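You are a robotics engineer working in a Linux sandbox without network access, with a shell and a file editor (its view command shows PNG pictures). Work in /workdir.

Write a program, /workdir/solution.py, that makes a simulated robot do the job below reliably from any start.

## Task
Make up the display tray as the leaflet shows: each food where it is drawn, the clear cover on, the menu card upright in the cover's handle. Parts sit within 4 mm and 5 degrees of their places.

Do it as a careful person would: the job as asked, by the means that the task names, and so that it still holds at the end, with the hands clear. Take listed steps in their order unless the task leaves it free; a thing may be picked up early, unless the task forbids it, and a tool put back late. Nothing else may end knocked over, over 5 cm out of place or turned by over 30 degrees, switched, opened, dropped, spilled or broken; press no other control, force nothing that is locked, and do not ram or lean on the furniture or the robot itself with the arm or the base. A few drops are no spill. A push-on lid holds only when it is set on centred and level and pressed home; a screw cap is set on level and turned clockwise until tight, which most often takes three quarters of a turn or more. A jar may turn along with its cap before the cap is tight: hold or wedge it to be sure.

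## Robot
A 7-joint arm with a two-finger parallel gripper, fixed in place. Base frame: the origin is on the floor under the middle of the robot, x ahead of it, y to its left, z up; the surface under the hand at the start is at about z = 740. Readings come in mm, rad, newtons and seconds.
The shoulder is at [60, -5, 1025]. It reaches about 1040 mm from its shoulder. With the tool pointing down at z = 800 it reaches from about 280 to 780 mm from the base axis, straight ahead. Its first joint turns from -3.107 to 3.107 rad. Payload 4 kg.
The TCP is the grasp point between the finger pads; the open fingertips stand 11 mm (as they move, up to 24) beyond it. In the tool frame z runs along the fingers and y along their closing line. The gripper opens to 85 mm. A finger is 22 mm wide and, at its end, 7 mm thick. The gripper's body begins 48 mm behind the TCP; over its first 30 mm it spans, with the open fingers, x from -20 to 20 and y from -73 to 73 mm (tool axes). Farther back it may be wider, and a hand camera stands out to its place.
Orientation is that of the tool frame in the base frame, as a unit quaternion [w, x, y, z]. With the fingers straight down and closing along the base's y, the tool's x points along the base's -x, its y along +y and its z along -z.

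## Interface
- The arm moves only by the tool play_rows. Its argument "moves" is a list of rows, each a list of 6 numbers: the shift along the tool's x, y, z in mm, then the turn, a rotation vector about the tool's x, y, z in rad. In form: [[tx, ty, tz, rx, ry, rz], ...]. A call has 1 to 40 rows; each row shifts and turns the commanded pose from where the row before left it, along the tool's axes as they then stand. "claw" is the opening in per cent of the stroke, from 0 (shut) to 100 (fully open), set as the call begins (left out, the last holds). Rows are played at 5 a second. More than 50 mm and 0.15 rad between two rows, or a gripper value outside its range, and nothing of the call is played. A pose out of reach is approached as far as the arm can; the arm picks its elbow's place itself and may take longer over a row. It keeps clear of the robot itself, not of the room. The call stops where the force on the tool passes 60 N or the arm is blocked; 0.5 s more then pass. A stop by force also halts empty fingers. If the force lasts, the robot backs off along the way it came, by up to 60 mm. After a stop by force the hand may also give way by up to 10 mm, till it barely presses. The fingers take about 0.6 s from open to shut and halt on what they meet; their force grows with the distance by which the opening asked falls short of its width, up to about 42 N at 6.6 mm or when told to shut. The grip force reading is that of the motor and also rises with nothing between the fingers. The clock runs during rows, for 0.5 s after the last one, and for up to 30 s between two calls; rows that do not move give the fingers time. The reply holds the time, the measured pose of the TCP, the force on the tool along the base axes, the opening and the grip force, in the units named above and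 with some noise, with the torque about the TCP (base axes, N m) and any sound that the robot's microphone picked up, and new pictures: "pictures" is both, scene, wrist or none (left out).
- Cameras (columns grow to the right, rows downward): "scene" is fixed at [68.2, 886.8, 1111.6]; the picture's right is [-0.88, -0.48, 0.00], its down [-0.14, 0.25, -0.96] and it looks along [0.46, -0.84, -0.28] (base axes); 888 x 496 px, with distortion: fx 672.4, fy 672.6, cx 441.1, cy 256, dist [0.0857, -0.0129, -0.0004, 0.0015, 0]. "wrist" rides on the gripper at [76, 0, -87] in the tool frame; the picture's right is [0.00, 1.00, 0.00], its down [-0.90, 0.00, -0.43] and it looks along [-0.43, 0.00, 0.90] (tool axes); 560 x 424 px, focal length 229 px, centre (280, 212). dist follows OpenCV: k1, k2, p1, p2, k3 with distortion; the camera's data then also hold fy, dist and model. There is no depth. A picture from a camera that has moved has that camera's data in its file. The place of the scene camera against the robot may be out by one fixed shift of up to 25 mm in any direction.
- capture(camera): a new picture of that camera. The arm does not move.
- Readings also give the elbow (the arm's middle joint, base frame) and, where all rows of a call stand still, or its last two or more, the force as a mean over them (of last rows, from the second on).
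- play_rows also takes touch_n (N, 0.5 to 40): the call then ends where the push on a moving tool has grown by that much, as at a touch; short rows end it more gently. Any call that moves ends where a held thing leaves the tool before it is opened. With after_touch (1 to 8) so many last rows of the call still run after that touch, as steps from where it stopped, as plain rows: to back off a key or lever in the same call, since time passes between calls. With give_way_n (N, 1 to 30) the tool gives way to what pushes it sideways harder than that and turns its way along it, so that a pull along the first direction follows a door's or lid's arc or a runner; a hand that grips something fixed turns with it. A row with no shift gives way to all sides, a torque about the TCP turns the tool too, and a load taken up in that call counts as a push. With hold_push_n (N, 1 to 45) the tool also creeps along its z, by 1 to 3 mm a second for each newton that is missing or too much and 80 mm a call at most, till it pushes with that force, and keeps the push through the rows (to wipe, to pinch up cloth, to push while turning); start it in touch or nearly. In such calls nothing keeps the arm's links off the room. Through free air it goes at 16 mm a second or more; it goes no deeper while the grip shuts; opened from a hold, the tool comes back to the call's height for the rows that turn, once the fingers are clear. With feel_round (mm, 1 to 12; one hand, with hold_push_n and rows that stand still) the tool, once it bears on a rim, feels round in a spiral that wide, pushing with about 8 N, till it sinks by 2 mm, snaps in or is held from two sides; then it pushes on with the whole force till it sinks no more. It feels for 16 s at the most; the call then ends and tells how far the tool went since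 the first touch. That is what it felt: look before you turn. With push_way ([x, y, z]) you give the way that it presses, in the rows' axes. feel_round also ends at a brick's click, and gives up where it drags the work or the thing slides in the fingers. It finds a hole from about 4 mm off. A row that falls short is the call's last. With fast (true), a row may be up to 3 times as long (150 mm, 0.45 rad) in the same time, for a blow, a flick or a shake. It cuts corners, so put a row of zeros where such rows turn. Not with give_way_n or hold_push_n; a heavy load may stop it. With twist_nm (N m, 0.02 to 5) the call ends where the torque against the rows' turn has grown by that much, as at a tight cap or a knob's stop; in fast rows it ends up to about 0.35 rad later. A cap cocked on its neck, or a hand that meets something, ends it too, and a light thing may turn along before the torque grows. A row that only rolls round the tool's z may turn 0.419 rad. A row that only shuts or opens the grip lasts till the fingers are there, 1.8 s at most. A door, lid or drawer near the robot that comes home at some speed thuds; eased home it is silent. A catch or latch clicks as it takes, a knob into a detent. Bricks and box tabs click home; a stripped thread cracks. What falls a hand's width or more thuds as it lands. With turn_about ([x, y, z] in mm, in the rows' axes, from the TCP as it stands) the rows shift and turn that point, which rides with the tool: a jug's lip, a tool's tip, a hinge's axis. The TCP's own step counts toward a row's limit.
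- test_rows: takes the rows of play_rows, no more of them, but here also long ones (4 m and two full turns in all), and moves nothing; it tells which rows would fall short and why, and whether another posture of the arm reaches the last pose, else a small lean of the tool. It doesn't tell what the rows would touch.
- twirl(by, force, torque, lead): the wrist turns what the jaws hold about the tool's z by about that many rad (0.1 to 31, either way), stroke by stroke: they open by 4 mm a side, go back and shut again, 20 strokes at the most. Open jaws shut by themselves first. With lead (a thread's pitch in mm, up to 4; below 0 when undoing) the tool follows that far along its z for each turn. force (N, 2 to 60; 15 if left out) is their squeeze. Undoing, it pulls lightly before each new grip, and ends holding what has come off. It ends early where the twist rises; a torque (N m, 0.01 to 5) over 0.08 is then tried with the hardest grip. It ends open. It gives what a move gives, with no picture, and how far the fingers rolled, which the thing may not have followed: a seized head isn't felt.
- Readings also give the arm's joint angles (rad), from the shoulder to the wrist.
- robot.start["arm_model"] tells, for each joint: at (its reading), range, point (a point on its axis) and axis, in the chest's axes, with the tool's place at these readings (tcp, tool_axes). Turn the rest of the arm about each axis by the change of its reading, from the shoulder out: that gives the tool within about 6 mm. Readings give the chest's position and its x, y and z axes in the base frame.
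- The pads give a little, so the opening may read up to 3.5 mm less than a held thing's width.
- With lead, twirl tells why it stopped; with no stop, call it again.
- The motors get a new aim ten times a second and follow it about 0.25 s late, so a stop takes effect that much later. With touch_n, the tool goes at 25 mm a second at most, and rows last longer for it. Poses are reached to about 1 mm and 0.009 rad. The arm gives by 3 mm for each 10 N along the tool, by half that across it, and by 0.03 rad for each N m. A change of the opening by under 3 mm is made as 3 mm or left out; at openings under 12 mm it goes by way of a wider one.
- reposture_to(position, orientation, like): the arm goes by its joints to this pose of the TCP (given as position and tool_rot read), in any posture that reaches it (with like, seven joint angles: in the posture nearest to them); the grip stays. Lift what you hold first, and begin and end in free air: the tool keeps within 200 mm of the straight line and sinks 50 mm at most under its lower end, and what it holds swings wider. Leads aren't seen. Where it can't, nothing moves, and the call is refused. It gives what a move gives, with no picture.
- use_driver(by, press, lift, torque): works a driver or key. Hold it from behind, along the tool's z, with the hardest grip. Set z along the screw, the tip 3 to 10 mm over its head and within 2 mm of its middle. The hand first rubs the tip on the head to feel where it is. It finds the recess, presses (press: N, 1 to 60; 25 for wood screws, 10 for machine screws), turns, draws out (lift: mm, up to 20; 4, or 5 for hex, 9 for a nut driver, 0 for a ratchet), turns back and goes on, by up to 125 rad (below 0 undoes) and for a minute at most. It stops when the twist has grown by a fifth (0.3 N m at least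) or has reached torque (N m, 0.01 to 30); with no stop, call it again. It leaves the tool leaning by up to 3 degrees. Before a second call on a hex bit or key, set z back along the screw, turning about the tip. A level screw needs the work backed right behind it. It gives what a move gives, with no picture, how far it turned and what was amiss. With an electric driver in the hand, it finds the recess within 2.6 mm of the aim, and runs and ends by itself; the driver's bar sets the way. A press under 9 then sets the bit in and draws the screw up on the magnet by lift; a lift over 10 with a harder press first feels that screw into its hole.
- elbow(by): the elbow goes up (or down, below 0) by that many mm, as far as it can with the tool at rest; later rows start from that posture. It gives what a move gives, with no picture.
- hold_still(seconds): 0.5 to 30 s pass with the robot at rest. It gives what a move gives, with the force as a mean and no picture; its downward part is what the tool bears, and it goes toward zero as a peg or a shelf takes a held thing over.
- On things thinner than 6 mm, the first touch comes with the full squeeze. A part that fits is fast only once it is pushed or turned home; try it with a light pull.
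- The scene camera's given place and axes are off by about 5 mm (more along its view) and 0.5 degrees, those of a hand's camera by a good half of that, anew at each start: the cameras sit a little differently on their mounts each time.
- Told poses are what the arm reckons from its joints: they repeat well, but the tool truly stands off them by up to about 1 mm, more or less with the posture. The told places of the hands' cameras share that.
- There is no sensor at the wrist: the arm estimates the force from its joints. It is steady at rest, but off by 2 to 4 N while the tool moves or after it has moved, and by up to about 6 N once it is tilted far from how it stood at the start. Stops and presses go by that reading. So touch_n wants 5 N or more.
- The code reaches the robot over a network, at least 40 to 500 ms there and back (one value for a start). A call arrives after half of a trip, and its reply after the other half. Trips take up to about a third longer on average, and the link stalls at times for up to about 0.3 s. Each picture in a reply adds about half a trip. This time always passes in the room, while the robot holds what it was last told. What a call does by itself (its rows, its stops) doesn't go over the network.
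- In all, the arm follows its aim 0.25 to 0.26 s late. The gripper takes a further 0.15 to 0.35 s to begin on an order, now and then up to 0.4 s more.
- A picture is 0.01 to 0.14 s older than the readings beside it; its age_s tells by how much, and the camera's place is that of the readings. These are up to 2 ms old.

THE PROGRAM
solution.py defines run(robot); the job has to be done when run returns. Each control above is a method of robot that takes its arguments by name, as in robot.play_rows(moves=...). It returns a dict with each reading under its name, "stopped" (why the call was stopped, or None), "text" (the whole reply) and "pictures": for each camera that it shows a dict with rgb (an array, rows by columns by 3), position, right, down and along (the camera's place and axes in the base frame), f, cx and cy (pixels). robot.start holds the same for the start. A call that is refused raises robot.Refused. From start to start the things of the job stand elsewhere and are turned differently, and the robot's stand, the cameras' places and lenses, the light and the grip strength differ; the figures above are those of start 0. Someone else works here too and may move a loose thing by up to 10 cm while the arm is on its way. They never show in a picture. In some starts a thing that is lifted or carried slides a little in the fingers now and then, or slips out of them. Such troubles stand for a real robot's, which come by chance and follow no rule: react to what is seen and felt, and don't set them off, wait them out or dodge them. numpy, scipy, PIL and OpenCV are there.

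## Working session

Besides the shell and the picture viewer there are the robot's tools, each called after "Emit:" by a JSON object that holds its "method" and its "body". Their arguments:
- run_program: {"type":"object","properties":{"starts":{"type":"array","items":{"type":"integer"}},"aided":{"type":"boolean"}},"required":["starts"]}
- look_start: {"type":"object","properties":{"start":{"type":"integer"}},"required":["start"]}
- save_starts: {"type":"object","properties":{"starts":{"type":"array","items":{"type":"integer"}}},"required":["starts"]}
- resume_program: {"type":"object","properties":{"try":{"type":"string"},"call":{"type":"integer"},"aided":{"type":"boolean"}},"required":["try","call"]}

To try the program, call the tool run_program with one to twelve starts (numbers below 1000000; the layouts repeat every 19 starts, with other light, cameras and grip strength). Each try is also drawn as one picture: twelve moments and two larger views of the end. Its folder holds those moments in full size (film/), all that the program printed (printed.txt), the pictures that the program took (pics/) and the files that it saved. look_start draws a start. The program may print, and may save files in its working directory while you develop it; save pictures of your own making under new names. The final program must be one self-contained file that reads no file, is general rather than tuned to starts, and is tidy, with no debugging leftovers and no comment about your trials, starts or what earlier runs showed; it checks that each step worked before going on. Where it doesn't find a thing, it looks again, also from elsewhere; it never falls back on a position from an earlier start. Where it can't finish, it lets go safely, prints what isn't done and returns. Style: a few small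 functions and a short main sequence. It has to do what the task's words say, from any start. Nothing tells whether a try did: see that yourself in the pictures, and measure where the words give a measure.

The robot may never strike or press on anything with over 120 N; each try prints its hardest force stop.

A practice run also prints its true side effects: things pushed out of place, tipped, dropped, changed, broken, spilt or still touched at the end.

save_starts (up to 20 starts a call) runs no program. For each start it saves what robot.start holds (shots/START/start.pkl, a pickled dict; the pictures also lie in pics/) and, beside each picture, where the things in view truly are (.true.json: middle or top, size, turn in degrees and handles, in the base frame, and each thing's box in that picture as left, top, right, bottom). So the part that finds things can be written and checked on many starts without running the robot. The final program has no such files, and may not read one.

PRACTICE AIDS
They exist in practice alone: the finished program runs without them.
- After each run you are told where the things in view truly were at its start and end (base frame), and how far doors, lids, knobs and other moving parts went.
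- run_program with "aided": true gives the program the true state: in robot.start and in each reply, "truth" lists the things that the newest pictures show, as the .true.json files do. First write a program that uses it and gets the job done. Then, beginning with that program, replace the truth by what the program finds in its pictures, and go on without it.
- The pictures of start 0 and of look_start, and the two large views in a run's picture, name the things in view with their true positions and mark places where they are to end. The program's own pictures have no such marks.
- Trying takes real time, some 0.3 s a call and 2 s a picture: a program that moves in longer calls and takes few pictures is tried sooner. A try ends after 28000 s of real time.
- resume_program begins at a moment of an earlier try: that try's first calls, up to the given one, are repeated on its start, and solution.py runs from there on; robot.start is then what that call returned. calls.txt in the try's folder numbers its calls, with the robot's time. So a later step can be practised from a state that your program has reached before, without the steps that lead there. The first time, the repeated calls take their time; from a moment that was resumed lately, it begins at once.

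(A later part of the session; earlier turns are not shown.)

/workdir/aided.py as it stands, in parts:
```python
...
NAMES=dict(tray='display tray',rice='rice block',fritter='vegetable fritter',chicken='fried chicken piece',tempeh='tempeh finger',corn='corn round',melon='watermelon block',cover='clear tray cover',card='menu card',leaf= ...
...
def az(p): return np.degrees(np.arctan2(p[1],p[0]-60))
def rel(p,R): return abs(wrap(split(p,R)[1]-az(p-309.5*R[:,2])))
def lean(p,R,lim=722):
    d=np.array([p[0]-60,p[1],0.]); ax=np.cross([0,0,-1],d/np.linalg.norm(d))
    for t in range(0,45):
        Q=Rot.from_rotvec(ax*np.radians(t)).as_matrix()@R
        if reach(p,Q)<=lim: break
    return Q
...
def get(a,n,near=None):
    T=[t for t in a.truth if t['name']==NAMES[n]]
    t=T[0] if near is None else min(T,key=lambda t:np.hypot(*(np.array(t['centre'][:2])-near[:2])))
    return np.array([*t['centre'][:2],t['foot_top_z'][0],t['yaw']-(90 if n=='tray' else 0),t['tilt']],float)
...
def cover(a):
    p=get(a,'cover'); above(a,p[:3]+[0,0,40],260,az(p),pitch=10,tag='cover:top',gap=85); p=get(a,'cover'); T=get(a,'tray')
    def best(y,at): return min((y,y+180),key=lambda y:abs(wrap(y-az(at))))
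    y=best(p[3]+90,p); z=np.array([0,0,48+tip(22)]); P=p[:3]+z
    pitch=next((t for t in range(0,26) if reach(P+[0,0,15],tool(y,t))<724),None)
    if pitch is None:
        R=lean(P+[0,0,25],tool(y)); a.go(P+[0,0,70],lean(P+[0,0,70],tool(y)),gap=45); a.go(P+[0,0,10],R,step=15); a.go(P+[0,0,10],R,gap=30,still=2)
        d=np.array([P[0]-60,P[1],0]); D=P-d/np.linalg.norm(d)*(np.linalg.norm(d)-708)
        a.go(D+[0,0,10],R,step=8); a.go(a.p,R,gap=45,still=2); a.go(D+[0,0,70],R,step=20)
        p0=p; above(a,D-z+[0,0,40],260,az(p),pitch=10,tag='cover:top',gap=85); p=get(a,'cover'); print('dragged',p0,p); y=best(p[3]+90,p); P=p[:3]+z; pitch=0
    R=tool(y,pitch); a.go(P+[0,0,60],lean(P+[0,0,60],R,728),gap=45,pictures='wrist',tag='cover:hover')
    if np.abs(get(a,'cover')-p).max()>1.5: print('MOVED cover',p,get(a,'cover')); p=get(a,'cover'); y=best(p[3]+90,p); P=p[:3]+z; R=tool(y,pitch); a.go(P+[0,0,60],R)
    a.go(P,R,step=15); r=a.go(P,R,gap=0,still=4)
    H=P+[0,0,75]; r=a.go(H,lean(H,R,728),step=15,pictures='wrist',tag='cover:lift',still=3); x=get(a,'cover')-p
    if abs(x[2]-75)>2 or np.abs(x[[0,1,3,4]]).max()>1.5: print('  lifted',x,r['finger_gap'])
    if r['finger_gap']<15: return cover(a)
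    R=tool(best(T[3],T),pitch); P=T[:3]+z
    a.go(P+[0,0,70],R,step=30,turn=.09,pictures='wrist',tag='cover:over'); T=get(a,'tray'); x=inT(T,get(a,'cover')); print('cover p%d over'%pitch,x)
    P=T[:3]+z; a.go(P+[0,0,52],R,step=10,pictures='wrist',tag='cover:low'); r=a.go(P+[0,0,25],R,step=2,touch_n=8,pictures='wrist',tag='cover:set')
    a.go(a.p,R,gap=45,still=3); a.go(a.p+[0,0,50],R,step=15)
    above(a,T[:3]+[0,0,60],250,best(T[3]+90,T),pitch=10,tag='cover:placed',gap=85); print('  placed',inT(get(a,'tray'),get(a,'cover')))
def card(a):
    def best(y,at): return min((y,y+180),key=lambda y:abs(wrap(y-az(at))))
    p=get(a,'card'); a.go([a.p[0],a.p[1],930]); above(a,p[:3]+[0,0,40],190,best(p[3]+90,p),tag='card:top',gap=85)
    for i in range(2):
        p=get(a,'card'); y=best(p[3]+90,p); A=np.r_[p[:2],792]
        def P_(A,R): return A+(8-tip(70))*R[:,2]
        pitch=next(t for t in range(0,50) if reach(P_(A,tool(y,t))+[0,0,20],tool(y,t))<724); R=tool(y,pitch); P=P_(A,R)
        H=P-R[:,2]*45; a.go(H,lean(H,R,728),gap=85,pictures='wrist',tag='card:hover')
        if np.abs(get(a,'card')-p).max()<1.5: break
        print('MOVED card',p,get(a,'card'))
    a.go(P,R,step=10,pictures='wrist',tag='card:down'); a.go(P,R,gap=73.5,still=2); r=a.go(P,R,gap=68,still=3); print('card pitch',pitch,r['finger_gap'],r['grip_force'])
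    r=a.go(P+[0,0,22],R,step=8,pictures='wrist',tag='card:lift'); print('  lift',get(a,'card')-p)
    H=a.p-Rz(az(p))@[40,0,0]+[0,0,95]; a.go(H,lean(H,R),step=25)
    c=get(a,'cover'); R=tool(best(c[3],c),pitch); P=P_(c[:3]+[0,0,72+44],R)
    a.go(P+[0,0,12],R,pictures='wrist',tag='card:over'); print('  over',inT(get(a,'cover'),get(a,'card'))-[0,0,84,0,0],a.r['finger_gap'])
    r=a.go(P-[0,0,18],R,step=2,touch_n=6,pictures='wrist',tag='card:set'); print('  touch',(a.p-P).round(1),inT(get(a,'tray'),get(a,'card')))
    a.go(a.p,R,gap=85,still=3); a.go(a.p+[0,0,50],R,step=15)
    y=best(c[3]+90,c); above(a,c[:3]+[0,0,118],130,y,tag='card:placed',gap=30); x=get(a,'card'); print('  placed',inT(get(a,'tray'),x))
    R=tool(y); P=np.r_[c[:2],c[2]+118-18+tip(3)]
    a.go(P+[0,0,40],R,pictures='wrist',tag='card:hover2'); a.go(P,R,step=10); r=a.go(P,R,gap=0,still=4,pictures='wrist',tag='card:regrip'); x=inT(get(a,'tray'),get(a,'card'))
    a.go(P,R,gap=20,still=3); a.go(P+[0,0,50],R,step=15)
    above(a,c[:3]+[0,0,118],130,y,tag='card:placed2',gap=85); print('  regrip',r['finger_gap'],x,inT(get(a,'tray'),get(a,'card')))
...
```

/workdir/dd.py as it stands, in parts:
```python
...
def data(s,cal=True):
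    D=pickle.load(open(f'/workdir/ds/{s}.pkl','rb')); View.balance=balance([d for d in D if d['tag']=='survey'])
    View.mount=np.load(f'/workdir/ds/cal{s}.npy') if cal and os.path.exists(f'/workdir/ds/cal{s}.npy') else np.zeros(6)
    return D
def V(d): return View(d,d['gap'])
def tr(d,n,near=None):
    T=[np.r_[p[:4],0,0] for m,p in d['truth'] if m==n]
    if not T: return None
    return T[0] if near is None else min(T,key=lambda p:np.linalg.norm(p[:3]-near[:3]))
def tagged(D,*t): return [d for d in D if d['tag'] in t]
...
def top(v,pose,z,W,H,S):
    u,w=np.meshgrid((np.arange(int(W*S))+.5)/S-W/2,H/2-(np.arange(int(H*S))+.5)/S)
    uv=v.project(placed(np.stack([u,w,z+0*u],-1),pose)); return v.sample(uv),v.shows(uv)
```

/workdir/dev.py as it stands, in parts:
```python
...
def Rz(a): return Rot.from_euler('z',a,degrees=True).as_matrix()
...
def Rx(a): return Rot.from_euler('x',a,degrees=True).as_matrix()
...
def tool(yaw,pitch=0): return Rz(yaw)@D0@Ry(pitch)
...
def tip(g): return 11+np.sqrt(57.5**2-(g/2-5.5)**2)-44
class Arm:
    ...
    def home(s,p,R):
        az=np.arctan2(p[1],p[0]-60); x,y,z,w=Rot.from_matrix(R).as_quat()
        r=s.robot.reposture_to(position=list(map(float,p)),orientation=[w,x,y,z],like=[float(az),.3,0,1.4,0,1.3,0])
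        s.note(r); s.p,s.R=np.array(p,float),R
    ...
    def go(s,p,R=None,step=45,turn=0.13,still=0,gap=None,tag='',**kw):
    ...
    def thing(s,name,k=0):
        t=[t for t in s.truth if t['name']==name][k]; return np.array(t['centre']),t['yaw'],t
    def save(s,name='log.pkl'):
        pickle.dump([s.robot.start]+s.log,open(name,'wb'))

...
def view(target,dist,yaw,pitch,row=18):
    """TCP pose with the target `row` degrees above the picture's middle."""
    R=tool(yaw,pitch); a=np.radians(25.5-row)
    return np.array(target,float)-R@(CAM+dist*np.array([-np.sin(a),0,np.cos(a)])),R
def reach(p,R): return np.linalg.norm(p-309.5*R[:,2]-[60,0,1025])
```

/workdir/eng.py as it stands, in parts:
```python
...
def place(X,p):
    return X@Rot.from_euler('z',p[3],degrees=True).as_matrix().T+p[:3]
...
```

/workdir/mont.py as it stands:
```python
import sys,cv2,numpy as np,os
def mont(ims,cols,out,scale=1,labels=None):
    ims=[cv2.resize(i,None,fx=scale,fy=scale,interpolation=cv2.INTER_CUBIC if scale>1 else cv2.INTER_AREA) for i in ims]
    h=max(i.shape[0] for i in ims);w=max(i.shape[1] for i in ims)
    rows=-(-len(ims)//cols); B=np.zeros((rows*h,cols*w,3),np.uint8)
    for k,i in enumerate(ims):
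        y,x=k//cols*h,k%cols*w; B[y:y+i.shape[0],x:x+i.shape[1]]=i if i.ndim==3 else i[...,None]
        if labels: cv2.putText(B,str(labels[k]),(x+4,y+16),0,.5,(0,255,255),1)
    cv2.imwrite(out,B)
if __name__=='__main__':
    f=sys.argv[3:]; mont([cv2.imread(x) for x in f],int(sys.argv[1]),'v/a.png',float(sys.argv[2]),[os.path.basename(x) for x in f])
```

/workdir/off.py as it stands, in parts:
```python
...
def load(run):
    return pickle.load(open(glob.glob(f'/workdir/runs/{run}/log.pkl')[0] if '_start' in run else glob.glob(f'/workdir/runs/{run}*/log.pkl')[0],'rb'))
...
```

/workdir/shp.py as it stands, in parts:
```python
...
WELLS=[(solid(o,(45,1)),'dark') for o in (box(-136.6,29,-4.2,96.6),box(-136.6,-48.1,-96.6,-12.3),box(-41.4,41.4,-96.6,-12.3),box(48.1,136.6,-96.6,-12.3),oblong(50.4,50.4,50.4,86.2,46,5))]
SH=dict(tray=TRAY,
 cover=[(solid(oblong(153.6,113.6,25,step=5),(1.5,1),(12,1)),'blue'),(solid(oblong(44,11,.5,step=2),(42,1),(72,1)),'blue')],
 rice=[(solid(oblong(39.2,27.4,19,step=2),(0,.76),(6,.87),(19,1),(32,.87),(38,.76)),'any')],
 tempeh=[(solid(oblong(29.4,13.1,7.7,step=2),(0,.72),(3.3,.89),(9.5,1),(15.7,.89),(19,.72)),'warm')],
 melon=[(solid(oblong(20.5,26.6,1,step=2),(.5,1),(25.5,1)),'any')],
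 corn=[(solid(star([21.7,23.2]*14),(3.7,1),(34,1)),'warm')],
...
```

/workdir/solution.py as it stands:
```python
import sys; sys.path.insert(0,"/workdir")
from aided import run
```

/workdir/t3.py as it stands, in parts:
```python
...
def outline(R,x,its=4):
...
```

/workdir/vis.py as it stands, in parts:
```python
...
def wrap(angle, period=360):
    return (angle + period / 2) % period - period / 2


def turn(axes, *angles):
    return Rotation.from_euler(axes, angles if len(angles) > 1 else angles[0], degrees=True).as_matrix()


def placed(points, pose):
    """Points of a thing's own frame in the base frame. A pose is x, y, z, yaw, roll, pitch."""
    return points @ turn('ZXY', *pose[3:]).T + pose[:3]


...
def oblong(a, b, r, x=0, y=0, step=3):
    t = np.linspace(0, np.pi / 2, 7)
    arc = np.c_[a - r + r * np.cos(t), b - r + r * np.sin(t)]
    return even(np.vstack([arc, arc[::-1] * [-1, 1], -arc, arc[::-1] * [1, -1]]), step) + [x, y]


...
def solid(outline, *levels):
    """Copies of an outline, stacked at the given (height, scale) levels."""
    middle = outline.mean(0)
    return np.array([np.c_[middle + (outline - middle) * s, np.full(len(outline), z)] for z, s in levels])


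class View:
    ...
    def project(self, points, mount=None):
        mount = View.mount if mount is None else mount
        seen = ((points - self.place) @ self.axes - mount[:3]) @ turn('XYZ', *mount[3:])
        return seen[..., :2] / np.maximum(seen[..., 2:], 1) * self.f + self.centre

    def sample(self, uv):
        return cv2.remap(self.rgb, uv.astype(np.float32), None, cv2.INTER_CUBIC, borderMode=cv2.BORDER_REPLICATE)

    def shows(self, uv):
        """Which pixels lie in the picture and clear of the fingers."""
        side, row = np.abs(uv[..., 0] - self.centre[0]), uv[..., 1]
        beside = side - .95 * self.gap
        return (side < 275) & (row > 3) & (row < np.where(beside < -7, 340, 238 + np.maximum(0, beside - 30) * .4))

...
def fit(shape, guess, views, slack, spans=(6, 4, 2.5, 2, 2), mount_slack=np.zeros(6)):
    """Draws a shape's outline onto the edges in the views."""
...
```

```bash
cd /workdir && for f in runs/009*/printed.txt runs/01[0-6]*/printed.txt; do echo "== $f"; grep -i -A4 '^card' $f | cut -c1-150 | head -6; done | head -120
```

```text
== runs/009_start0/printed.txt
card tilt 7 3.2 36.7 [-2.1, 1.0, 1.8] [ 1.  1.  0.  0. -1.]
  lift 3.2 35.6 [-2.0, 1.2, -0.3] [ 2.  1. 24.  0.  2.]
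  over [ -0.    1.4 117.    0.    2. ] 2.8
  !go card:set [443.  -11.  892.3] err [ 0.8  0.  25. ] F [0.1, 2.4, 0.8] 2.8 [-0.4  0.4 -0.4  1.9  0.2  0.9  0.6] stopped in row 13: the force on the
  touch [ 0.8  0.  -9. ] [-0.7  2.1 95.   0.   2. ] [0.1, 2.4, 0.8]
== runs/009_start17/printed.txt
card tilt 22 4.3 29.2 [-2.2, 0.5, 3.8] [ 1.  0.  0.  0. -1.]
  lift 3.2 28.3 [2.4, -1.3, 2.1] [10.  1. 25.  0. 14.]
  !go  [826.9 189.8 939.1] err [ 0.8  0.5 -2. ] F [2.5, 0.5, 0.1] 0.0 [ 0.2  1.1 -0.2  0.4  0.2  1.3  1.3] stopped in row 4: the held thing left the t
  over [-228.9   52.6    0.   105.    90. ] 0.0
  touch [  0.   0. -34.] [-228.9   52.6    0.   105.    90. ] [1.5, 1.1, 2.8]
== runs/010_start11/printed.txt
== runs/010_start15/printed.txt
== runs/010_start17/printed.txt
== runs/011_start1/printed.txt
card pitch 0 69.9 17.3
  lift [ 0.  1. 21.  0.  0.]
  over [ -1.   1.   2. -90.   3.] 69.9
  touch [  1.4   1.5 -14.5] [-2.  -1.1 95.   0.   3. ]
  placed [-0.9 -2.  95.   0.   5. ]
== runs/011_start11/printed.txt
card pitch 24 69.9 17.5
  lift [ 0.  0. 22.  0.  0.]
  !go card:over err [ 1. 12.  1.] 69.9 {'out of reach, approached as far as the arm can':
  over [-10.5  -5.9  -1.   89.    2. ] 69.9
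  touch [-0.7  8.1  1.9] [-346.6 -163.3   72.  -110.     2. ]
== runs/011_start14/printed.txt
card pitch 8 70.1 17.8
  lift [ 0.  1. 23.  0.  0.]
  over [  0.   0.   2. -90.   2.] 70.1
  touch [ -0.4  -0.5 -15.1] [-1.  -0.2 95.   0.   2. ]
  placed [-0.8 -1.2 95.   0.   5. ]
== runs/011_start15/printed.txt
card pitch 20 69.9 15.4
  lift [ 0.  0. 23.  0.  0.]
  over [  0.   0.   0. -90.   2.] 69.9
  touch [  0.3   0.5 -13.4] [  -1.1    0.9   95.  -180.     2. ]
  placed [  -1.1    0.9   95.  -180.     2. ]
== runs/011_start2/printed.txt
card pitch 10 70.1 18.6
  lift [ 0.  0. 22.  0.  0.]
  over [ -2.   0. -11. -90.   1.] 70.1
  touch [ 0.2 -0.3 -3. ] [   0.    1.   95. -180.    1.]
  placed [   0.    3.   95. -180.    5.]
== runs/011_start6/printed.txt
card pitch 14 70.0 17.6
  lift [ 0.  0. 22.  0.  0.]
  over [ 1.   0.1 -2.  90.   2. ] 70.0
  touch [  0.1  -0.8 -12. ] [  -0.1    1.    95.  -180.     2. ]
  placed [  -0.1    1.    95.  -180.     2. ]
== runs/012_start15/printed.txt
== runs/012_start6/printed.txt
== runs/013_start15/printed.txt
== runs/013_start6/printed.txt
== runs/014_start1/printed.txt
== runs/014_start15/printed.txt
== runs/015_start0/printed.txt
== runs/015_start1/printed.txt
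== runs/015_start3/printed.txt
== runs/015_start4/printed.txt
== runs/015_start5/printed.txt
== runs/015_start6/printed.txt
== runs/015_start7/printed.txt
== runs/015_start8/printed.txt
== runs/016_start0/printed.txt
== runs/016_start1/printed.txt
== runs/016_start3/printed.txt
== runs/016_start4/printed.txt
== runs/016_start5/printed.txt
== runs/016_start8/printed.txt
```

```bash
cd /workdir && cat > exp.py <<'E'
import sys; sys.path.insert(0,'/workdir')
from aided import *
NAMES['stand']='card stand'
def f(x): return '('+' '.join('%.0f'%t for t in x)+')'
def run(robot):
    a=Arm(robot); a.loud=False
    a.home([450,0,1080],tool(0,20))
    for z in (-30,20): a.go(np.array([60,0,1090])+Rz(z)@[480,0,0],tool(z,28),pictures='wrist',tag='survey')
    p=get(a,'card'); A=np.r_[p[:2],795]; best=None
    for y in (p[3],p[3]+180):
        for pitch in range(0,51,2):
            for roll in range(-24,25):
                R=Rz(y)@Rx(roll)@tool(0,pitch); P=A+(12-tip(3))*R[:,2]
                c=(roll/3)**2+(pitch/15)**2+10*max(0,reach(P,R)-724)+max(0,rel(P,R)-135)
                if best is None or c<best[0]: best=(c,y,pitch,roll,P,R)
    c,y,pitch,roll,P,R=best; print('pitch',pitch,'roll',roll,'rel',rel(P,R))
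    up=Rz(y)@Rx(roll)@[0,0,1]
    H=P+up*50; a.go(H+[0,0,40],lean(H+[0,0,40],R),gap=35); a.go(H,lean(H,R,728),pictures='wrist',tag='hover'); s0=get(a,'stand')
    a.go(P,R,step=10,pictures='wrist',tag='down'); print('down',f(get(a,'card')-p),f(get(a,'stand')-s0),f(a.p-P))
    r=a.go(P,R,gap=0,still=4,pictures='wrist',tag='grip'); print('grip',r['finger_gap'],f(r['wrist_force']),f(get(a,'card')-p),f(get(a,'stand')-s0))
    for h in (8,16,24,32,50):
        r=a.go(P+up*h,lean(P+up*h,R,728),step=4,pictures='wrist',tag='lift'); print(h,r['finger_gap'],f(r['wrist_force']),f(get(a,'card')-p),f(get(a,'stand')-s0))
    H=P+up*50-Rz(az(P))@[120,0,-60]; R=tool(y,pitch); r=a.go(H,lean(H,R,728),pictures='wrist',tag='away'); print('away',r['finger_gap'],f(a.p-H),f(get(a,'card')-np.r_[H-P+p[:3],p[3],0]))
    a.save()
E
echo 'import sys; sys.path.insert(0,"/workdir")
from exp import run' > solution.py
```

```text
(no output)
```

Emit:
{"method": "run_program", "body": {"starts": [17,16,11,15], "aided": true}}

```text
start 17: the program ran to its end; ended at 37 s after 13 calls; force stops 0; side effects: show card is still touched; picture: runs/020_start17/film.png
truly, at the start (base frame, mm): display tray middle [709.0, -117.0, 763.0], turned -12.0 degrees; rice block middle [709.0, 297.0, 763.0], turned -16.0 degrees; vegetable fritter middle [690.0, 218.0, 755.0], turned -86.0 degrees; fried chicken piece middle [664.0, 141.0, 759.0], turned -9.0 degrees; tempeh finger middle [615.0, 345.0, 753.0], turned -18.0 degrees; tempeh finger middle [602.0, 293.0, 753.0], turned -13.0 degrees; corn round middle [582.0, 232.0, 761.0], turned -106.0 degrees; watermelon block middle [565.0, 162.0, 757.0], turned -110.0 degrees; clear tray cover middle [575.0, -507.0, 776.0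], turned 54.0 degrees; menu card middle [872.0, 201.0, 778.0], turned -88.0 degrees
truly, at the end (base frame, mm): display tray middle [709.0, -117.0, 763.0], turned -12.0 degrees; rice block middle [709.0, 297.0, 763.0], turned -16.0 degrees; vegetable fritter middle [690.0, 218.0, 755.0], turned -86.0 degrees; fried chicken piece middle [664.0, 141.0, 759.0], turned -9.0 degrees; tempeh finger middle [615.0, 345.0, 753.0], turned -18.0 degrees; tempeh finger middle [602.0, 293.0, 753.0], turned -13.0 degrees; corn round middle [582.0, 232.0, 761.0], turned -106.0 degrees; watermelon block middle [565.0, 162.0, 757.0], turned -110.0 degrees; clear tray cover middle [575.0, -507.0, 776.0], turned 54.0 degrees; menu card middle [735.0, 173.0, 884.0], turned -88.0 degrees; portion pan middle [638.0, 237.0, 746.0], turned -106.0 degrees; card stand middle [887.0, 203.0, 751.0], turned 3.0 degrees
pitch 10 roll -20 rel 82.43904134983745
down (0 0 0 0 0) (0 0 0 0 0) (0 0 0)
grip 3.2 (2 0 5) (5 1 5 0 17) (13 1 0 0 14)
8 2.7 (4 2 -1) (3 1 8 0 18) (12 1 0 0 14)
16 2.7 (2 -1 3) (1 1 17 0 18) (14 2 0 1 0)
24 2.7 (2 0 0) (-1 1 25 0 18) (14 2 0 1 0)
32 2.7 (2 -2 2) (-4 2 32 0 18) (14 2 0 1 0)
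50 2.7 (3 -0 3) (-10 1 49 0 18) (14 2 0 1 0)
away 2.7 (0 0 0) (-3 1 -1 0 0)

start 16: the program ran to its end; ended at 35 s after 13 calls; force stops 0; side effects: show card is still touched; picture: runs/020_start16/film.png
truly, at the start (base frame, mm): display tray middle [676.0, 37.0, 763.0], turned 1.0 degrees; rice block middle [634.0, 473.0, 763.0], turned 4.0 degrees; vegetable fritter middle [643.0, 392.0, 755.0], turned -66.0 degrees; fried chicken piece middle [645.0, 311.0, 759.0], turned 11.0 degrees; tempeh finger middle [529.0, 486.0, 753.0], turned 2.0 degrees; tempeh finger middle [535.0, 432.0, 753.0], turned 7.0 degrees; corn round middle [537.0, 368.0, 761.0], turned -86.0 degrees; watermelon block middle [545.0, 297.0, 757.0], turned -90.0 degrees; clear tray cover middle [596.0, -264.0, 776.0], turned -88.0 degrees; menu card middle [796.0, 305.0, 778.0], turned -58.0 degrees; portion pan middle [588.0, 392.0, 746.0], turned -86.0 degrees
truly, at the end (base frame, mm): display tray middle [676.0, 37.0, 763.0], turned 1.0 degrees; rice block middle [634.0, 473.0, 763.0], turned 4.0 degrees; vegetable fritter middle [643.0, 392.0, 755.0], turned -66.0 degrees; fried chicken piece middle [645.0, 311.0, 759.0], turned 11.0 degrees; tempeh finger middle [529.0, 486.0, 753.0], turned 2.0 degrees; tempeh finger middle [535.0, 432.0, 753.0], turned 7.0 degrees; corn round middle [537.0, 368.0, 761.0], turned -86.0 degrees; watermelon block middle [545.0, 297.0, 757.0], turned -90.0 degrees; clear tray cover middle [596.0, -264.0, 776.0], turned -88.0 degrees; menu card middle [673.0, 252.0, 886.0], turned -58.0 degrees; card stand middle [802.0, 312.0, 751.0], turned 34.0 degrees; portion pan middle [588.0, 392.0, 746.0], turned -86.0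 degrees; leaflet middle [1005.0, 121.0, 873.0], turned -94.0 degrees
pitch 8 roll 13 rel 84.00052541962006
down (0 0 0 0 0) (0 0 0 0 0) (0 0 0)
grip 2.8 (-2 0 3) (1 1 2 0 10) (5 3 0 0 7)
8 2.8 (2 3 -2) (1 2 7 0 11) (5 4 0 0 8)
16 2.8 (1 3 -3) (-1 1 15 0 11) (5 6 0 2 0)
24 2.8 (-0 2 -1) (-2 0 23 0 11) (5 6 0 2 0)
32 2.8 (1 1 -2) (-3 -1 33 0 11) (5 6 0 2 0)
50 2.8 (0 0 -1) (-6 -3 50 0 11) (5 6 0 2 0)
away 2.8 (0 0 0) (-3 -1 0 0 0)

start 11: the program ran to its end; ended at 34 s after 13 calls; force stops 0; side effects: show card is still touched; picture: runs/020_start11/film.png
truly, at the start (base frame, mm): display tray middle [625.0, 19.0, 763.0], turned 165.0 degrees; rice block middle [674.0, 440.0, 763.0], turned -19.0 degrees; vegetable fritter middle [651.0, 362.0, 755.0], turned -89.0 degrees; fried chicken piece middle [620.0, 286.0, 759.0], turned -12.0 degrees; tempeh finger middle [583.0, 493.0, 753.0], turned -21.0 degrees; tempeh finger middle [567.0, 441.0, 753.0], turned -16.0 degrees; corn round middle [544.0, 381.0, 761.0], turned -109.0 degrees; watermelon block middle [522.0, 313.0, 757.0], turned -113.0 degrees; clear tray cover middle [694.0, -365.0, 776.0], turned -124.0 degrees; menu card middle [840.0, 301.0, 778.0], turned -89.0 degrees; portion pan middle [600.0, 383.0, 746.0], turned -109.0 degrees
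truly, at the end (base frame, mm): display tray middle [625.0, 19.0, 763.0], turned 165.0 degrees; rice block middle [674.0, 440.0, 763.0], turned -19.0 degrees; vegetable fritter middle [651.0, 362.0, 755.0], turned -89.0 degrees; fried chicken piece middle [620.0, 286.0, 759.0], turned -12.0 degrees; tempeh finger middle [583.0, 493.0, 753.0], turned -21.0 degrees; tempeh finger middle [567.0, 441.0, 753.0], turned -16.0 degrees; corn round middle [544.0, 381.0, 761.0], turned -109.0 degrees; watermelon block middle [522.0, 313.0, 757.0], turned -113.0 degrees; clear tray cover middle [694.0, -365.0, 776.0], turned -124.0 degrees; menu card middle [711.0, 259.0, 886.0], turned -89.0 degrees; card stand middle [850.0, 302.0, 751.0], turned 3.0 degrees; portion pan middle [600.0, 383.0, 746.0], turned -109.0 degrees; leaflet middle [977.0, 43.0, 873.0], turned -90.0 degrees
pitch 24 roll -16 rel 80.89608020402068
down (0 0 0 0 0) (0 0 0 0 0) (0 0 0)
grip 3.2 (-4 2 4) (5 1 4 0 13) (11 1 0 0 10)
8 2.9 (-1 0 -3) (3 -1 8 0 14) (10 -1 0 0 11)
16 2.9 (-2 -0 -0) (1 -1 17 0 14) (9 1 0 2 0)
24 2.9 (-2 -0 -1) (-1 -1 25 0 14) (9 1 0 2 0)
32 2.9 (-1 0 -1) (-3 0 33 0 14) (9 1 0 2 0)
50 2.9 (-3 -1 -0) (-8 0 51 0 14) (9 1 0 2 0)
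away 2.9 (0 0 0) (-3 -0 -0 0 0)

start 15: the program ran to its end; ended at 35 s after 13 calls; force stops 0; side effects: show card is still touched; picture: runs/020_start15/film.png
truly, at the start (base frame, mm): display tray middle [588.0, -62.0, 763.0], turned 84.0 degrees; rice block middle [660.0, 340.0, 763.0], turned 16.0 degrees; vegetable fritter middle [685.0, 263.0, 755.0], turned -54.0 degrees; fried chicken piece middle [702.0, 183.0, 759.0], turned 23.0 degrees; tempeh finger middle [554.0, 331.0, 753.0], turned 14.0 degrees; tempeh finger middle [571.0, 280.0, 753.0], turned 19.0 degrees; corn round middle [586.0, 218.0, 761.0], turned -74.0 degrees; watermelon block middle [607.0, 149.0, 757.0], turned -78.0 degrees; clear tray cover middle [636.0, -407.0, 776.0], turned -98.0 degrees; menu card middle [865.0, 121.0, 778.0], turned -106.0 degrees
truly, at the end (base frame, mm): display tray middle [588.0, -62.0, 763.0], turned 84.0 degrees; rice block middle [660.0, 340.0, 763.0], turned 16.0 degrees; vegetable fritter middle [685.0, 263.0, 755.0], turned -54.0 degrees; fried chicken piece middle [702.0, 183.0, 759.0], turned 23.0 degrees; tempeh finger middle [554.0, 331.0, 753.0], turned 14.0 degrees; tempeh finger middle [571.0, 280.0, 753.0], turned 19.0 degrees; corn round middle [586.0, 218.0, 761.0], turned -74.0 degrees; watermelon block middle [607.0, 149.0, 757.0], turned -78.0 degrees; clear tray cover middle [636.0, -407.0, 776.0], turned -98.0 degrees; menu card middle [738.0, 106.0, 887.0], turned -106.0 degrees; card stand middle [869.0, 117.0, 751.0], turned -17.0 degrees; portion pan middle [630.0, 251.0, 746.0], turned -74.0 degrees; leaflet middle [1029.0, -110.0, 873.0], turned -90.0 degrees
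pitch 32 roll -8 rel 78.87522360309595
down (0 0 0 0 0) (0 0 0 0 0) (0 0 0)
grip 3.2 (-0 -1 3) (2 0 1 0 5) (4 -1 0 0 2)
8 2.9 (0 -0 -5) (2 -1 7 0 6) (4 -2 0 0 5)
16 2.9 (0 -1 -2) (1 1 16 0 6) (4 -1 0 -1 9)
24 2.9 (0 -2 -1) (0 0 24 0 6) (3 -4 0 -1 0)
32 2.9 (-1 -1 -1) (-1 1 32 0 6) (3 -4 0 -1 0)
50 2.9 (1 -1 -2) (-4 0 50 0 6) (3 -4 0 -1 0)
away 2.9 (0 0 0) (-2 0 -2 0 0)
```

```bash
cd /workdir && cat > t.py <<'E'
from dd import *
ims=[];L=[]
def grid(im,W,H,S):
    im=np.ascontiguousarray(im[...,::-1].clip(0,255).astype(np.uint8))
    for k in range(-int(H/2)//10*10,int(H/2)+1,10): y=int((H/2-k)*S); cv2.line(im,(0,y),(8,y),(0,255,255)); cv2.putText(im,str(k),(10,y+4),0,.35,(0,255,255))
    for k in range(-int(W/2)//10*10,int(W/2)+1,10): x=int((W/2+k)*S); cv2.line(im,(x,0),(x,8),(0,255,255))
    return im
for s in (3,7,10,13):
    D=data(s); d=tagged(D,'melon:top')[0]; ims.append(grid(top(V(d),tr(d,'melon'),26,120,70,3.8)[0],120,70,3.8))
for s in (3,7,10,13):
    D=data(s); d=tagged(D,'card:top')[0]; p=tr(d,'stand'); p[3]+=90; ims.append(grid(top(V(d),p,8,120,70,3.8)[0],120,70,3.8))
for s in (3,7,10,13):
    D=data(s); d=tagged(D,'card:hover')[0]; p=tr(d,'card'); v=V(d)
    if (v.place-p[:3])@turn('z',p[3])[:,1]>0: p[3]+=180
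    p[:3]+=[0,0,30]; p[4]=90; ims.append(grid(top(v,p,1.5,120,70,3.8)[0],120,70,3.8))
for s in (3,7,10,13):
    D=data(s); d=tagged(D,'cover:placed')[0]; ims.append(grid(top(V(d),tr(d,'cover'),72,120,70,3.8)[0],120,70,3.8))
mont(ims,4,'v/a.png',1)
E
python3 t.py
```

```text
(no output)
```

View /workdir/v/a.png

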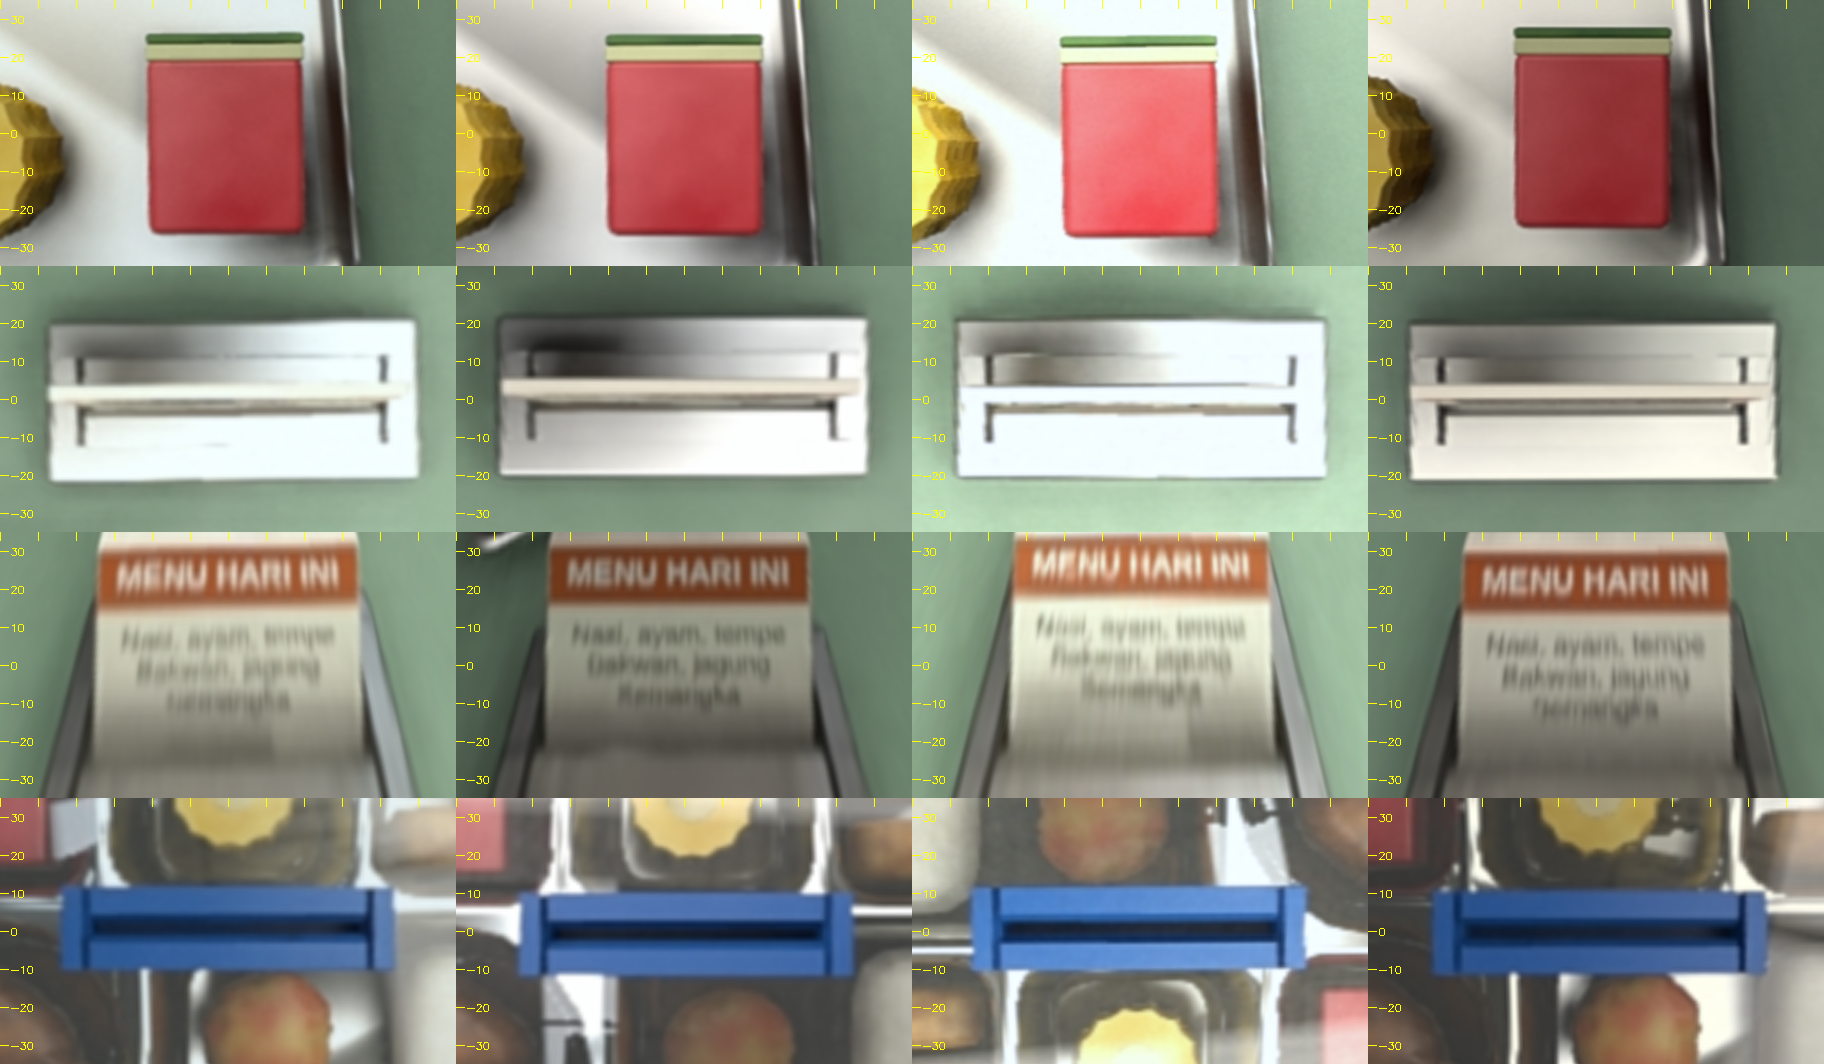

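Emit:
{"method": "save_starts", "body": {"starts": [1019,2040,3061,4082,5103,6124]}}

```text
shots/1019: start.pkl, pics/000_scene.true.json, pics/000_wrist.true.json
shots/2040: start.pkl, pics/000_scene.true.json, pics/000_wrist.true.json
shots/3061: start.pkl, pics/000_scene.true.json, pics/000_wrist.true.json
shots/4082: start.pkl, pics/000_scene.true.json, pics/000_wrist.true.json
shots/5103: start.pkl, pics/000_scene.true.json, pics/000_wrist.true.json
shots/6124: start.pkl, pics/000_scene.true.json, pics/000_wrist.true.json
```

```bash
cd /workdir && python3 - <<'E'
import pickle,glob
for f in sorted(glob.glob('shots/????/start.pkl')):
    s=pickle.load(open(f,'rb')); w=s['pictures']['wrist']; print(f,s['position'],s['tool_rot'],w['rgb'].shape,{k:v for k,v in w.items() if k not in('rgb','position','right','down','along')},w['rgb'].mean((0,1)).round())
E
cat > t.py <<'E'
from dd import *
C={}
for s in range(19):
    D=data(s)
    for d in D:
        if not d['tag'].endswith(('top','placed','survey','tray')) or d['tag'].startswith('card:pl') or d['tag']=='cover:placed': continue
        v=V(d)
        for n,p in d['truth']:
            z,a,b=dict(rice=(38,20,12),fritter=(20,12,12),chicken=(28,10,10),tempeh=(19,20,6),corn=(34,16,16),melon=(26,14,14),cover=(72,35,8),tray=(20,120,80),stand=(8,15,40),pan=(4,60,60)).get(n,(0,0,0))
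            if not z or (n in('tray','pan') and d['tag'] not in('survey','tray')) or (d['tag']=='card:top' and n not in('cover','stand')): continue
            g=np.stack(np.meshgrid(np.linspace(-a,a,9),np.linspace(-b,b,9),[z]),-1)[:,:,0]; uv=v.project(placed(g,p))
            if not v.shows(uv).all(): continue
            c=np.log(v.sample(uv).clip(0)+8); C.setdefault(n,[]).append(np.r_[np.median(c[...,[0,2]]-c[...,1:2],(0,1)),np.median(c[...,1])])
for n,c in C.items(): c=np.array(c); print(n,len(c),np.median(c,0),c.std(0),np.percentile(c,2,0),np.percentile(c,98,0))
E
python3 t.py
```

```text
shots/1019/start.pkl [413.1, 335.6, 1001.6] [0.0, -0.002, 1.0, 0.0] (424, 560, 3) {'f': 229.4, 'cx': 280.0, 'cy': 212.0, 'age_s': 0.114} [124. 130. 113.]
shots/2040/start.pkl [455.2, -64.2, 1058.3] [0.0, 0.0, 1.0, 0.001] (424, 560, 3) {'f': 229.4, 'cx': 280.0, 'cy': 212.0, 'age_s': 0.031} [111. 122. 108.]
shots/3061/start.pkl [261.9, -377.3, 1093.6] [0.0, -0.001, 1.0, 0.0] (424, 560, 3) {'f': 229.4, 'cx': 280.0, 'cy': 212.0, 'age_s': 0.034} [ 96. 101.  89.]
shots/4082/start.pkl [347.0, 340.9, 1079.5] [0.0, 0.0, 1.0, 0.0] (424, 560, 3) {'f': 229.4, 'cx': 280.0, 'cy': 212.0, 'age_s': 0.033} [ 98. 108.  98.]
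shots/5103/start.pkl [452.5, 84.1, 1103.0] [0.002, 0.0, 1.0, 0.0] (424, 560, 3) {'f': 229.4, 'cx': 280.0, 'cy': 212.0, 'age_s': 0.129} [109. 124. 112.]
shots/6124/start.pkl [395.0, 333.9, 1032.3] [0.001, 0.0, 1.0, 0.001] (424, 560, 3) {'f': 229.4, 'cx': 280.0, 'cy': 212.0, 'age_s': 0.118} [106. 116.  98.]Traceback (most recent call last):
  File "/workdir/t.py", line 11, in <module>
    g=np.stack(np.meshgrid(np.linspace(-a,a,9),np.linspace(-b,b,9),[z]),-1)[:,:,0]; uv=v.project(placed(g,p))
                                                                                                 ~~~~~~^^^^^
  File "/workdir/vis.py", line 16, in placed
    return points @ turn('ZXY', *pose[3:]).T + pose[:3]
                    ~~~~^^^^^^^^^^^^^^^^^^
  File "/workdir/vis.py", line 11, in turn
    return Rotation.from_euler(axes, angles if len(angles) > 1 else angles[0], degrees=True).as_matrix()
           ~~~~~~~~~~~~~~~~~~~^^^^^^^^^^^^^^^^^^^^^^^^^^^^^^^^^^^^^^^^^^^^^^^^^^^^^^^^^^^^^^
  File "scipy/spatial/transform/_rotation.pyx", line 1428, in scipy.spatial.transform._rotation.Rotation.from_euler
  File "scipy/spatial/transform/_rotation.pyx", line 541, in scipy.spatial.transform._rotation._format_angles
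ValueError: Expected `angles` to be at most 2-dimensional with width equal to number of axes specified, got (2,) for shape
```

```bash
cd /workdir && sed -i 's/uv=v.project(placed(g,p))/uv=v.project(placed(g,np.r_[p[:4],0,0]))/' t.py && python3 t.py
```

```text
cover 62 [-0.45  0.44  4.53] [0.11 0.06 0.17] [-0.59  0.29  4.3 ] [-0.23  0.49  4.9 ]
rice 137 [ 0.02 -0.08  5.37] [0.02 0.01 0.11] [-0.04 -0.09  5.15] [ 0.04 -0.04  5.57]
fritter 156 [ 0.41 -0.58  4.82] [0.05 0.12 0.19] [ 0.3  -0.79  4.44] [ 0.49 -0.4   5.19]
chicken 128 [ 0.35 -0.33  4.63] [0.04 0.08 0.2 ] [ 0.28 -0.53  4.17] [ 0.44 -0.25  5.01]
tempeh 310 [ 0.3  -0.57  4.88] [0.03 0.09 0.17] [ 0.24 -0.71  4.52] [ 0.35 -0.4   5.23]
corn 145 [ 0.15 -0.77  5.22] [0.04 0.13 0.14] [ 0.02 -0.97  4.95] [ 0.17 -0.47  5.54]
melon 167 [0.96 0.05 4.3 ] [0.16 0.02 0.26] [ 0.53 -0.    3.86] [1.12 0.08 4.87]
pan 23 [ 0.01 -0.03  5.36] [0.02 0.03 0.19] [-0.05 -0.08  4.91] [0.03 0.03 5.57]
tray 28 [ 0.01 -0.03  4.53] [0.01 0.02 0.47] [-0.02 -0.06  3.99] [0.02 0.01 5.46]
stand 38 [-0.   -0.05  5.03] [0.01 0.03 0.45] [-0.04 -0.14  3.94] [0.02 0.   5.54]
```

```bash
cd /workdir && cat > srch.py <<'E'
from vis import *
from shp import SH,WELLS
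from collections import namedtuple
Thing = namedtuple('Thing','shape floor period tint band')
SH['stand']=[(solid(oblong(48,21,1),(1,1),(8,1)),'steel')]
TH=dict(tray=Thing(SH['tray'],740,180,(.01,-.03),99),cover=Thing(SH['cover'],740,180,(-.4,.42),8),stand=Thing(SH['stand'],740,180,(.01,-.03),8),
 rice=Thing(SH['rice'],744,180,(.02,-.08),99),fritter=Thing(SH['fritter'],744,360,(.41,-.58),99),chicken=Thing(SH['chicken'],744,360,(.35,-.33),99),
 tempeh=Thing(SH['tempeh'],744,180,(.3,-.57),99),corn=Thing(SH['corn'],744,360/14,(.15,-.75),99),melon=Thing(SH['melon'],744,360,(.9,.05),99))
def likeness(rgb,tint):
    shade=np.log(np.maximum(rgb,0)+8); hue=shade[...,::2]-shade[...,1:2]; tint=np.array(tint)
    depth=np.clip(hue@tint/(tint@tint),.6,1.3)[...,None]
    return np.exp(-((hue-depth*tint)**2).sum(-1)/(.07+.08*np.linalg.norm(tint))**2)
def search(thing,view,count=3,W=.5,K=12):
    rings=thing.shape[0][0]; outline=rings[len(rings)//2]; z=thing.floor+outline[0,2]
    size=np.linalg.norm(outline[:,:2],axis=1).max(); step=max(size/40,(view.place[2]-z)/view.f)
    grid=view.place[:2]+step*(np.indices((440,440))[::-1].transpose(1,2,0)-220)
    uv=view.project(np.dstack([grid,np.full((440,440),z)])); top,shown=view.sample(uv),view.shows(uv)
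    like=likeness(top,thing.tint)
    layers=cv2.GaussianBlur(np.dstack([top,100*like]).astype(np.float32),(0,0),1)
    slope=np.gradient(layers,axis=1)+1j*np.gradient(layers,axis=0)
    ridge=(slope**2).sum(2)/((abs(slope)**2).sum(2)+K**2)
    field=cv2.GaussianBlur((np.dstack([ridge.real,ridge.imag,like])*shown[...,None]).astype(np.float32),(0,0),.7)
    half=int(size/step)+8; scores=[]; yaws=np.arange(0,thing.period,min(12,150*step/size))
    for yaw in yaws:
        mask=np.zeros((2*half+1,)*2,np.uint8)
        cv2.fillPoly(mask,[np.int32(((outline@turn('z',yaw).T)[:,:2]/step+half)*16)],1,shift=4)
        depth=cv2.distanceTransform(mask,cv2.DIST_L2,5)-cv2.distanceTransform(1-mask,cv2.DIST_L2,5)
        soft=cv2.GaussianBlur(mask.astype(np.float32),(0,0),.8); rim=(np.gradient(soft,axis=1)+1j*np.gradient(soft,axis=0))**2; rim/=abs(rim).sum()
        inner,outer=(depth>0)&(depth<thing.band/step+1),(depth<-1)&(depth>-6)
        kernel=np.dstack([rim.real,rim.imag,inner/inner.sum()-W*outer/outer.sum()]).astype(np.float32)
        scores.append(sum(cv2.filter2D(field[...,k],-1,kernel[...,k],borderType=cv2.BORDER_CONSTANT) for k in range(3)))
    best,which=np.max(scores,0),np.argmax(scores,0); found=[]
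    for _ in range(count):
        at=np.unravel_index(best.argmax(),best.shape); found.append((float(best[at]),np.r_[grid[at],thing.floor,yaws[which[at]],0,0]))
        best[np.linalg.norm(grid-grid[at],axis=2)<size]=-1
    return found
E
cat > t.py <<'E'
from dd import *
from srch import *
import time,sys
for n in sys.argv[1:]:
    out=[];t0=time.time()
    for s in range(19):
        D=data(s,False); C=[]
        for d in tagged(D,'survey'): C+=search(TH[n],V(d))
        C.sort(key=lambda c:-c[0]); T=[np.r_[p[:4]]+[0,0,0,90*(n=='stand')] for d in tagged(D,'survey') for m,p in d['truth'] if m==n]
        if not T: continue
        e=[min(T,key=lambda t:np.hypot(*(c[1]-np.r_[t,0,0])[:2]))-c[1][:4] for c in C]; ok=np.array([np.hypot(*x[:2])<25 for x in e]); sc=np.array([c[0] for c in C])
        k=ok.argmax(); out.append([sc[ok].max() if ok.any() else 0,sc[~ok].max(),np.hypot(*e[k][:2]),abs(wrap(e[k][3],TH[n].period))])
    o=np.array(out); print(n,len(o),'true min/med %.2f %.2f false med/max %.2f %.2f'%(o[:,0].min(),np.median(o[:,0]),np.median(o[:,1]),o[:,1].max()),'wrong first',np.flatnonzero(o[:,1]>o[:,0]),'err',o[:,2].max().round(),np.sort(o[:,3])[-3:].round(),'%.1fs'%((time.time()-t0)/19),flush=True)
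E
export OMP_NUM_THREADS=1; (python3 t.py tray cover stand rice > a.out &  python3 t.py fritter chicken tempeh corn melon > b.out; wait); cat a.out b.out
```

```text
tray 19 true min/med 0.97 1.36 false med/max 0.77 0.85 wrong first [] err 8.0 [2. 2. 2.] 3.8s
cover 19 true min/med 1.05 1.23 false med/max 0.60 0.78 wrong first [] err 15.0 [2. 2. 2.] 3.8s
stand 8 true min/med 1.08 1.31 false med/max 1.11 1.16 wrong first [] err 8.0 [2. 3. 3.] 4.0s
rice 19 true min/med 1.03 1.30 false med/max 1.10 1.25 wrong first [10] err 19.0 [ 6.  9. 10.] 2.3s
fritter 19 true min/med 1.40 1.48 false med/max 1.17 1.32 wrong first [] err 8.0 [145. 147. 149.] 5.0s
chicken 19 true min/med 1.29 1.46 false med/max 0.93 1.08 wrong first [] err 14.0 [  5.  10. 140.] 4.4s
tempeh 19 true min/med 1.51 1.59 false med/max 0.76 0.86 wrong first [] err 7.0 [3. 4. 5.] 1.8s
corn 19 true min/med 1.06 1.55 false med/max 0.79 0.96 wrong first [] err 7.0 [9. 9. 9.] 0.6s
melon 19 true min/med 0.92 1.45 false med/max 0.64 0.79 wrong first [] err 12.0 [179. 179. 179.] 3.6s
```

```bash
cd /workdir && cat > t.py <<'E'
from dd import *
from srch import *
import time,sys
for n in sys.argv[1:]:
  for tag in (':top',':placed'):
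    out=[];t0=time.time()
    for s in range(19):
      D=data(s)
      for d in tagged(D,n+tag)[:2]:
        v=V(d); C=search(TH[n],v); T=[np.r_[p[:4]] for m,p in d['truth'] if m==n]
        if tr(d,n,d['tcp']) is None or min(p[4] for m,p in d['truth'] if m==n)>5: continue
        R=[]
        for sc,p in C:
            p1,q=fit(TH[n].shape,p,[v],[5,5,0,10,0,0]); e=min(T,key=lambda t:np.hypot(*(p1[:2]-t[:2])))-p1[:4]; R.append([sc,q[0],np.hypot(*e[:2]),abs(wrap(e[3],TH[n].period))])
        R=np.array(R); ok=R[:,2]<12
        out.append([s,ok[0],*R[ok.argmax()],R[~ok,0].max(),R[~ok,1].max()])
    o=np.array(out); print(n+tag,len(o),'miss',o[o[:,1]==0,0],'score min %.2f false %.2f | q min %.2f med %.2f false %.2f | err %.1f'%(o[:,2].min(),o[:,6].max(),o[:,3].min(),np.median(o[:,3]),o[:,7].max(),o[:,4].max()),'yaw',np.sort(o[:,5])[-6:].round(),'%.1fs'%((time.time()-t0)/len(o)),flush=True)
E
export OMP_NUM_THREADS=1; (python3 t.py rice fritter corn > a.out &  python3 t.py chicken tempeh melon > b.out; wait); cat a.out b.out
```

```text
rice:top 19 miss [] score min 1.07 false 0.93 | q min 0.73 med 0.86 false 0.35 | err 1.7 yaw [1. 1. 1. 1. 1. 1.] 1.0s
rice:placed 18 miss [] score min 1.10 false 1.12 | q min 0.64 med 0.81 false 0.74 | err 1.6 yaw [1. 1. 1. 1. 1. 2.] 1.0s
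fritter:top 19 miss [] score min 1.25 false 1.08 | q min 0.87 med 0.99 false 0.50 | err 2.8 yaw [0. 0. 1. 1. 1. 1.] 1.8s
fritter:placed 19 miss [15.] score min 0.40 false 0.58 | q min 0.09 med 0.88 false 0.38 | err 304.6 yaw [  1.   1.   1.   1.   1. 117.] 2.1s
corn:top 19 miss [] score min 1.51 false 0.32 | q min 0.72 med 0.77 false 0.18 | err 1.8 yaw [0. 1. 1. 1. 1. 1.] 0.4s
corn:placed 19 miss [1.] score min 0.44 false 0.82 | q min 0.13 med 0.76 false 0.37 | err 269.7 yaw [1. 1. 1. 1. 1. 5.] 0.3s
chicken:top 19 miss [] score min 1.02 false 0.62 | q min 0.83 med 0.87 false 0.59 | err 1.8 yaw [0. 1. 1. 1. 1. 1.] 1.9s
chicken:placed 19 miss [] score min 0.84 false 0.64 | q min 0.65 med 0.70 false 0.41 | err 2.1 yaw [1. 1. 1. 1. 1. 2.] 1.8s
tempeh:top 38 miss [] score min 1.50 false 0.58 | q min 0.78 med 0.92 false 0.46 | err 1.8 yaw [1. 1. 1. 1. 1. 1.] 0.9s
tempeh:placed 38 miss [ 6. 17.] score min 0.62 false 1.06 | q min 0.14 med 0.79 false 0.67 | err 437.6 yaw [ 1.  1.  2.  2. 22. 86.] 1.6s
melon:top 19 miss [] score min 1.49 false 0.42 | q min 0.86 med 0.97 false 0.82 | err 1.6 yaw [180. 180. 180. 180. 180. 180.] 1.9s
melon:placed 19 miss [] score min 1.47 false 0.65 | q min 0.59 med 0.88 false 0.78 | err 2.9 yaw [180. 180. 180. 180. 180. 180.] 1.9s
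```

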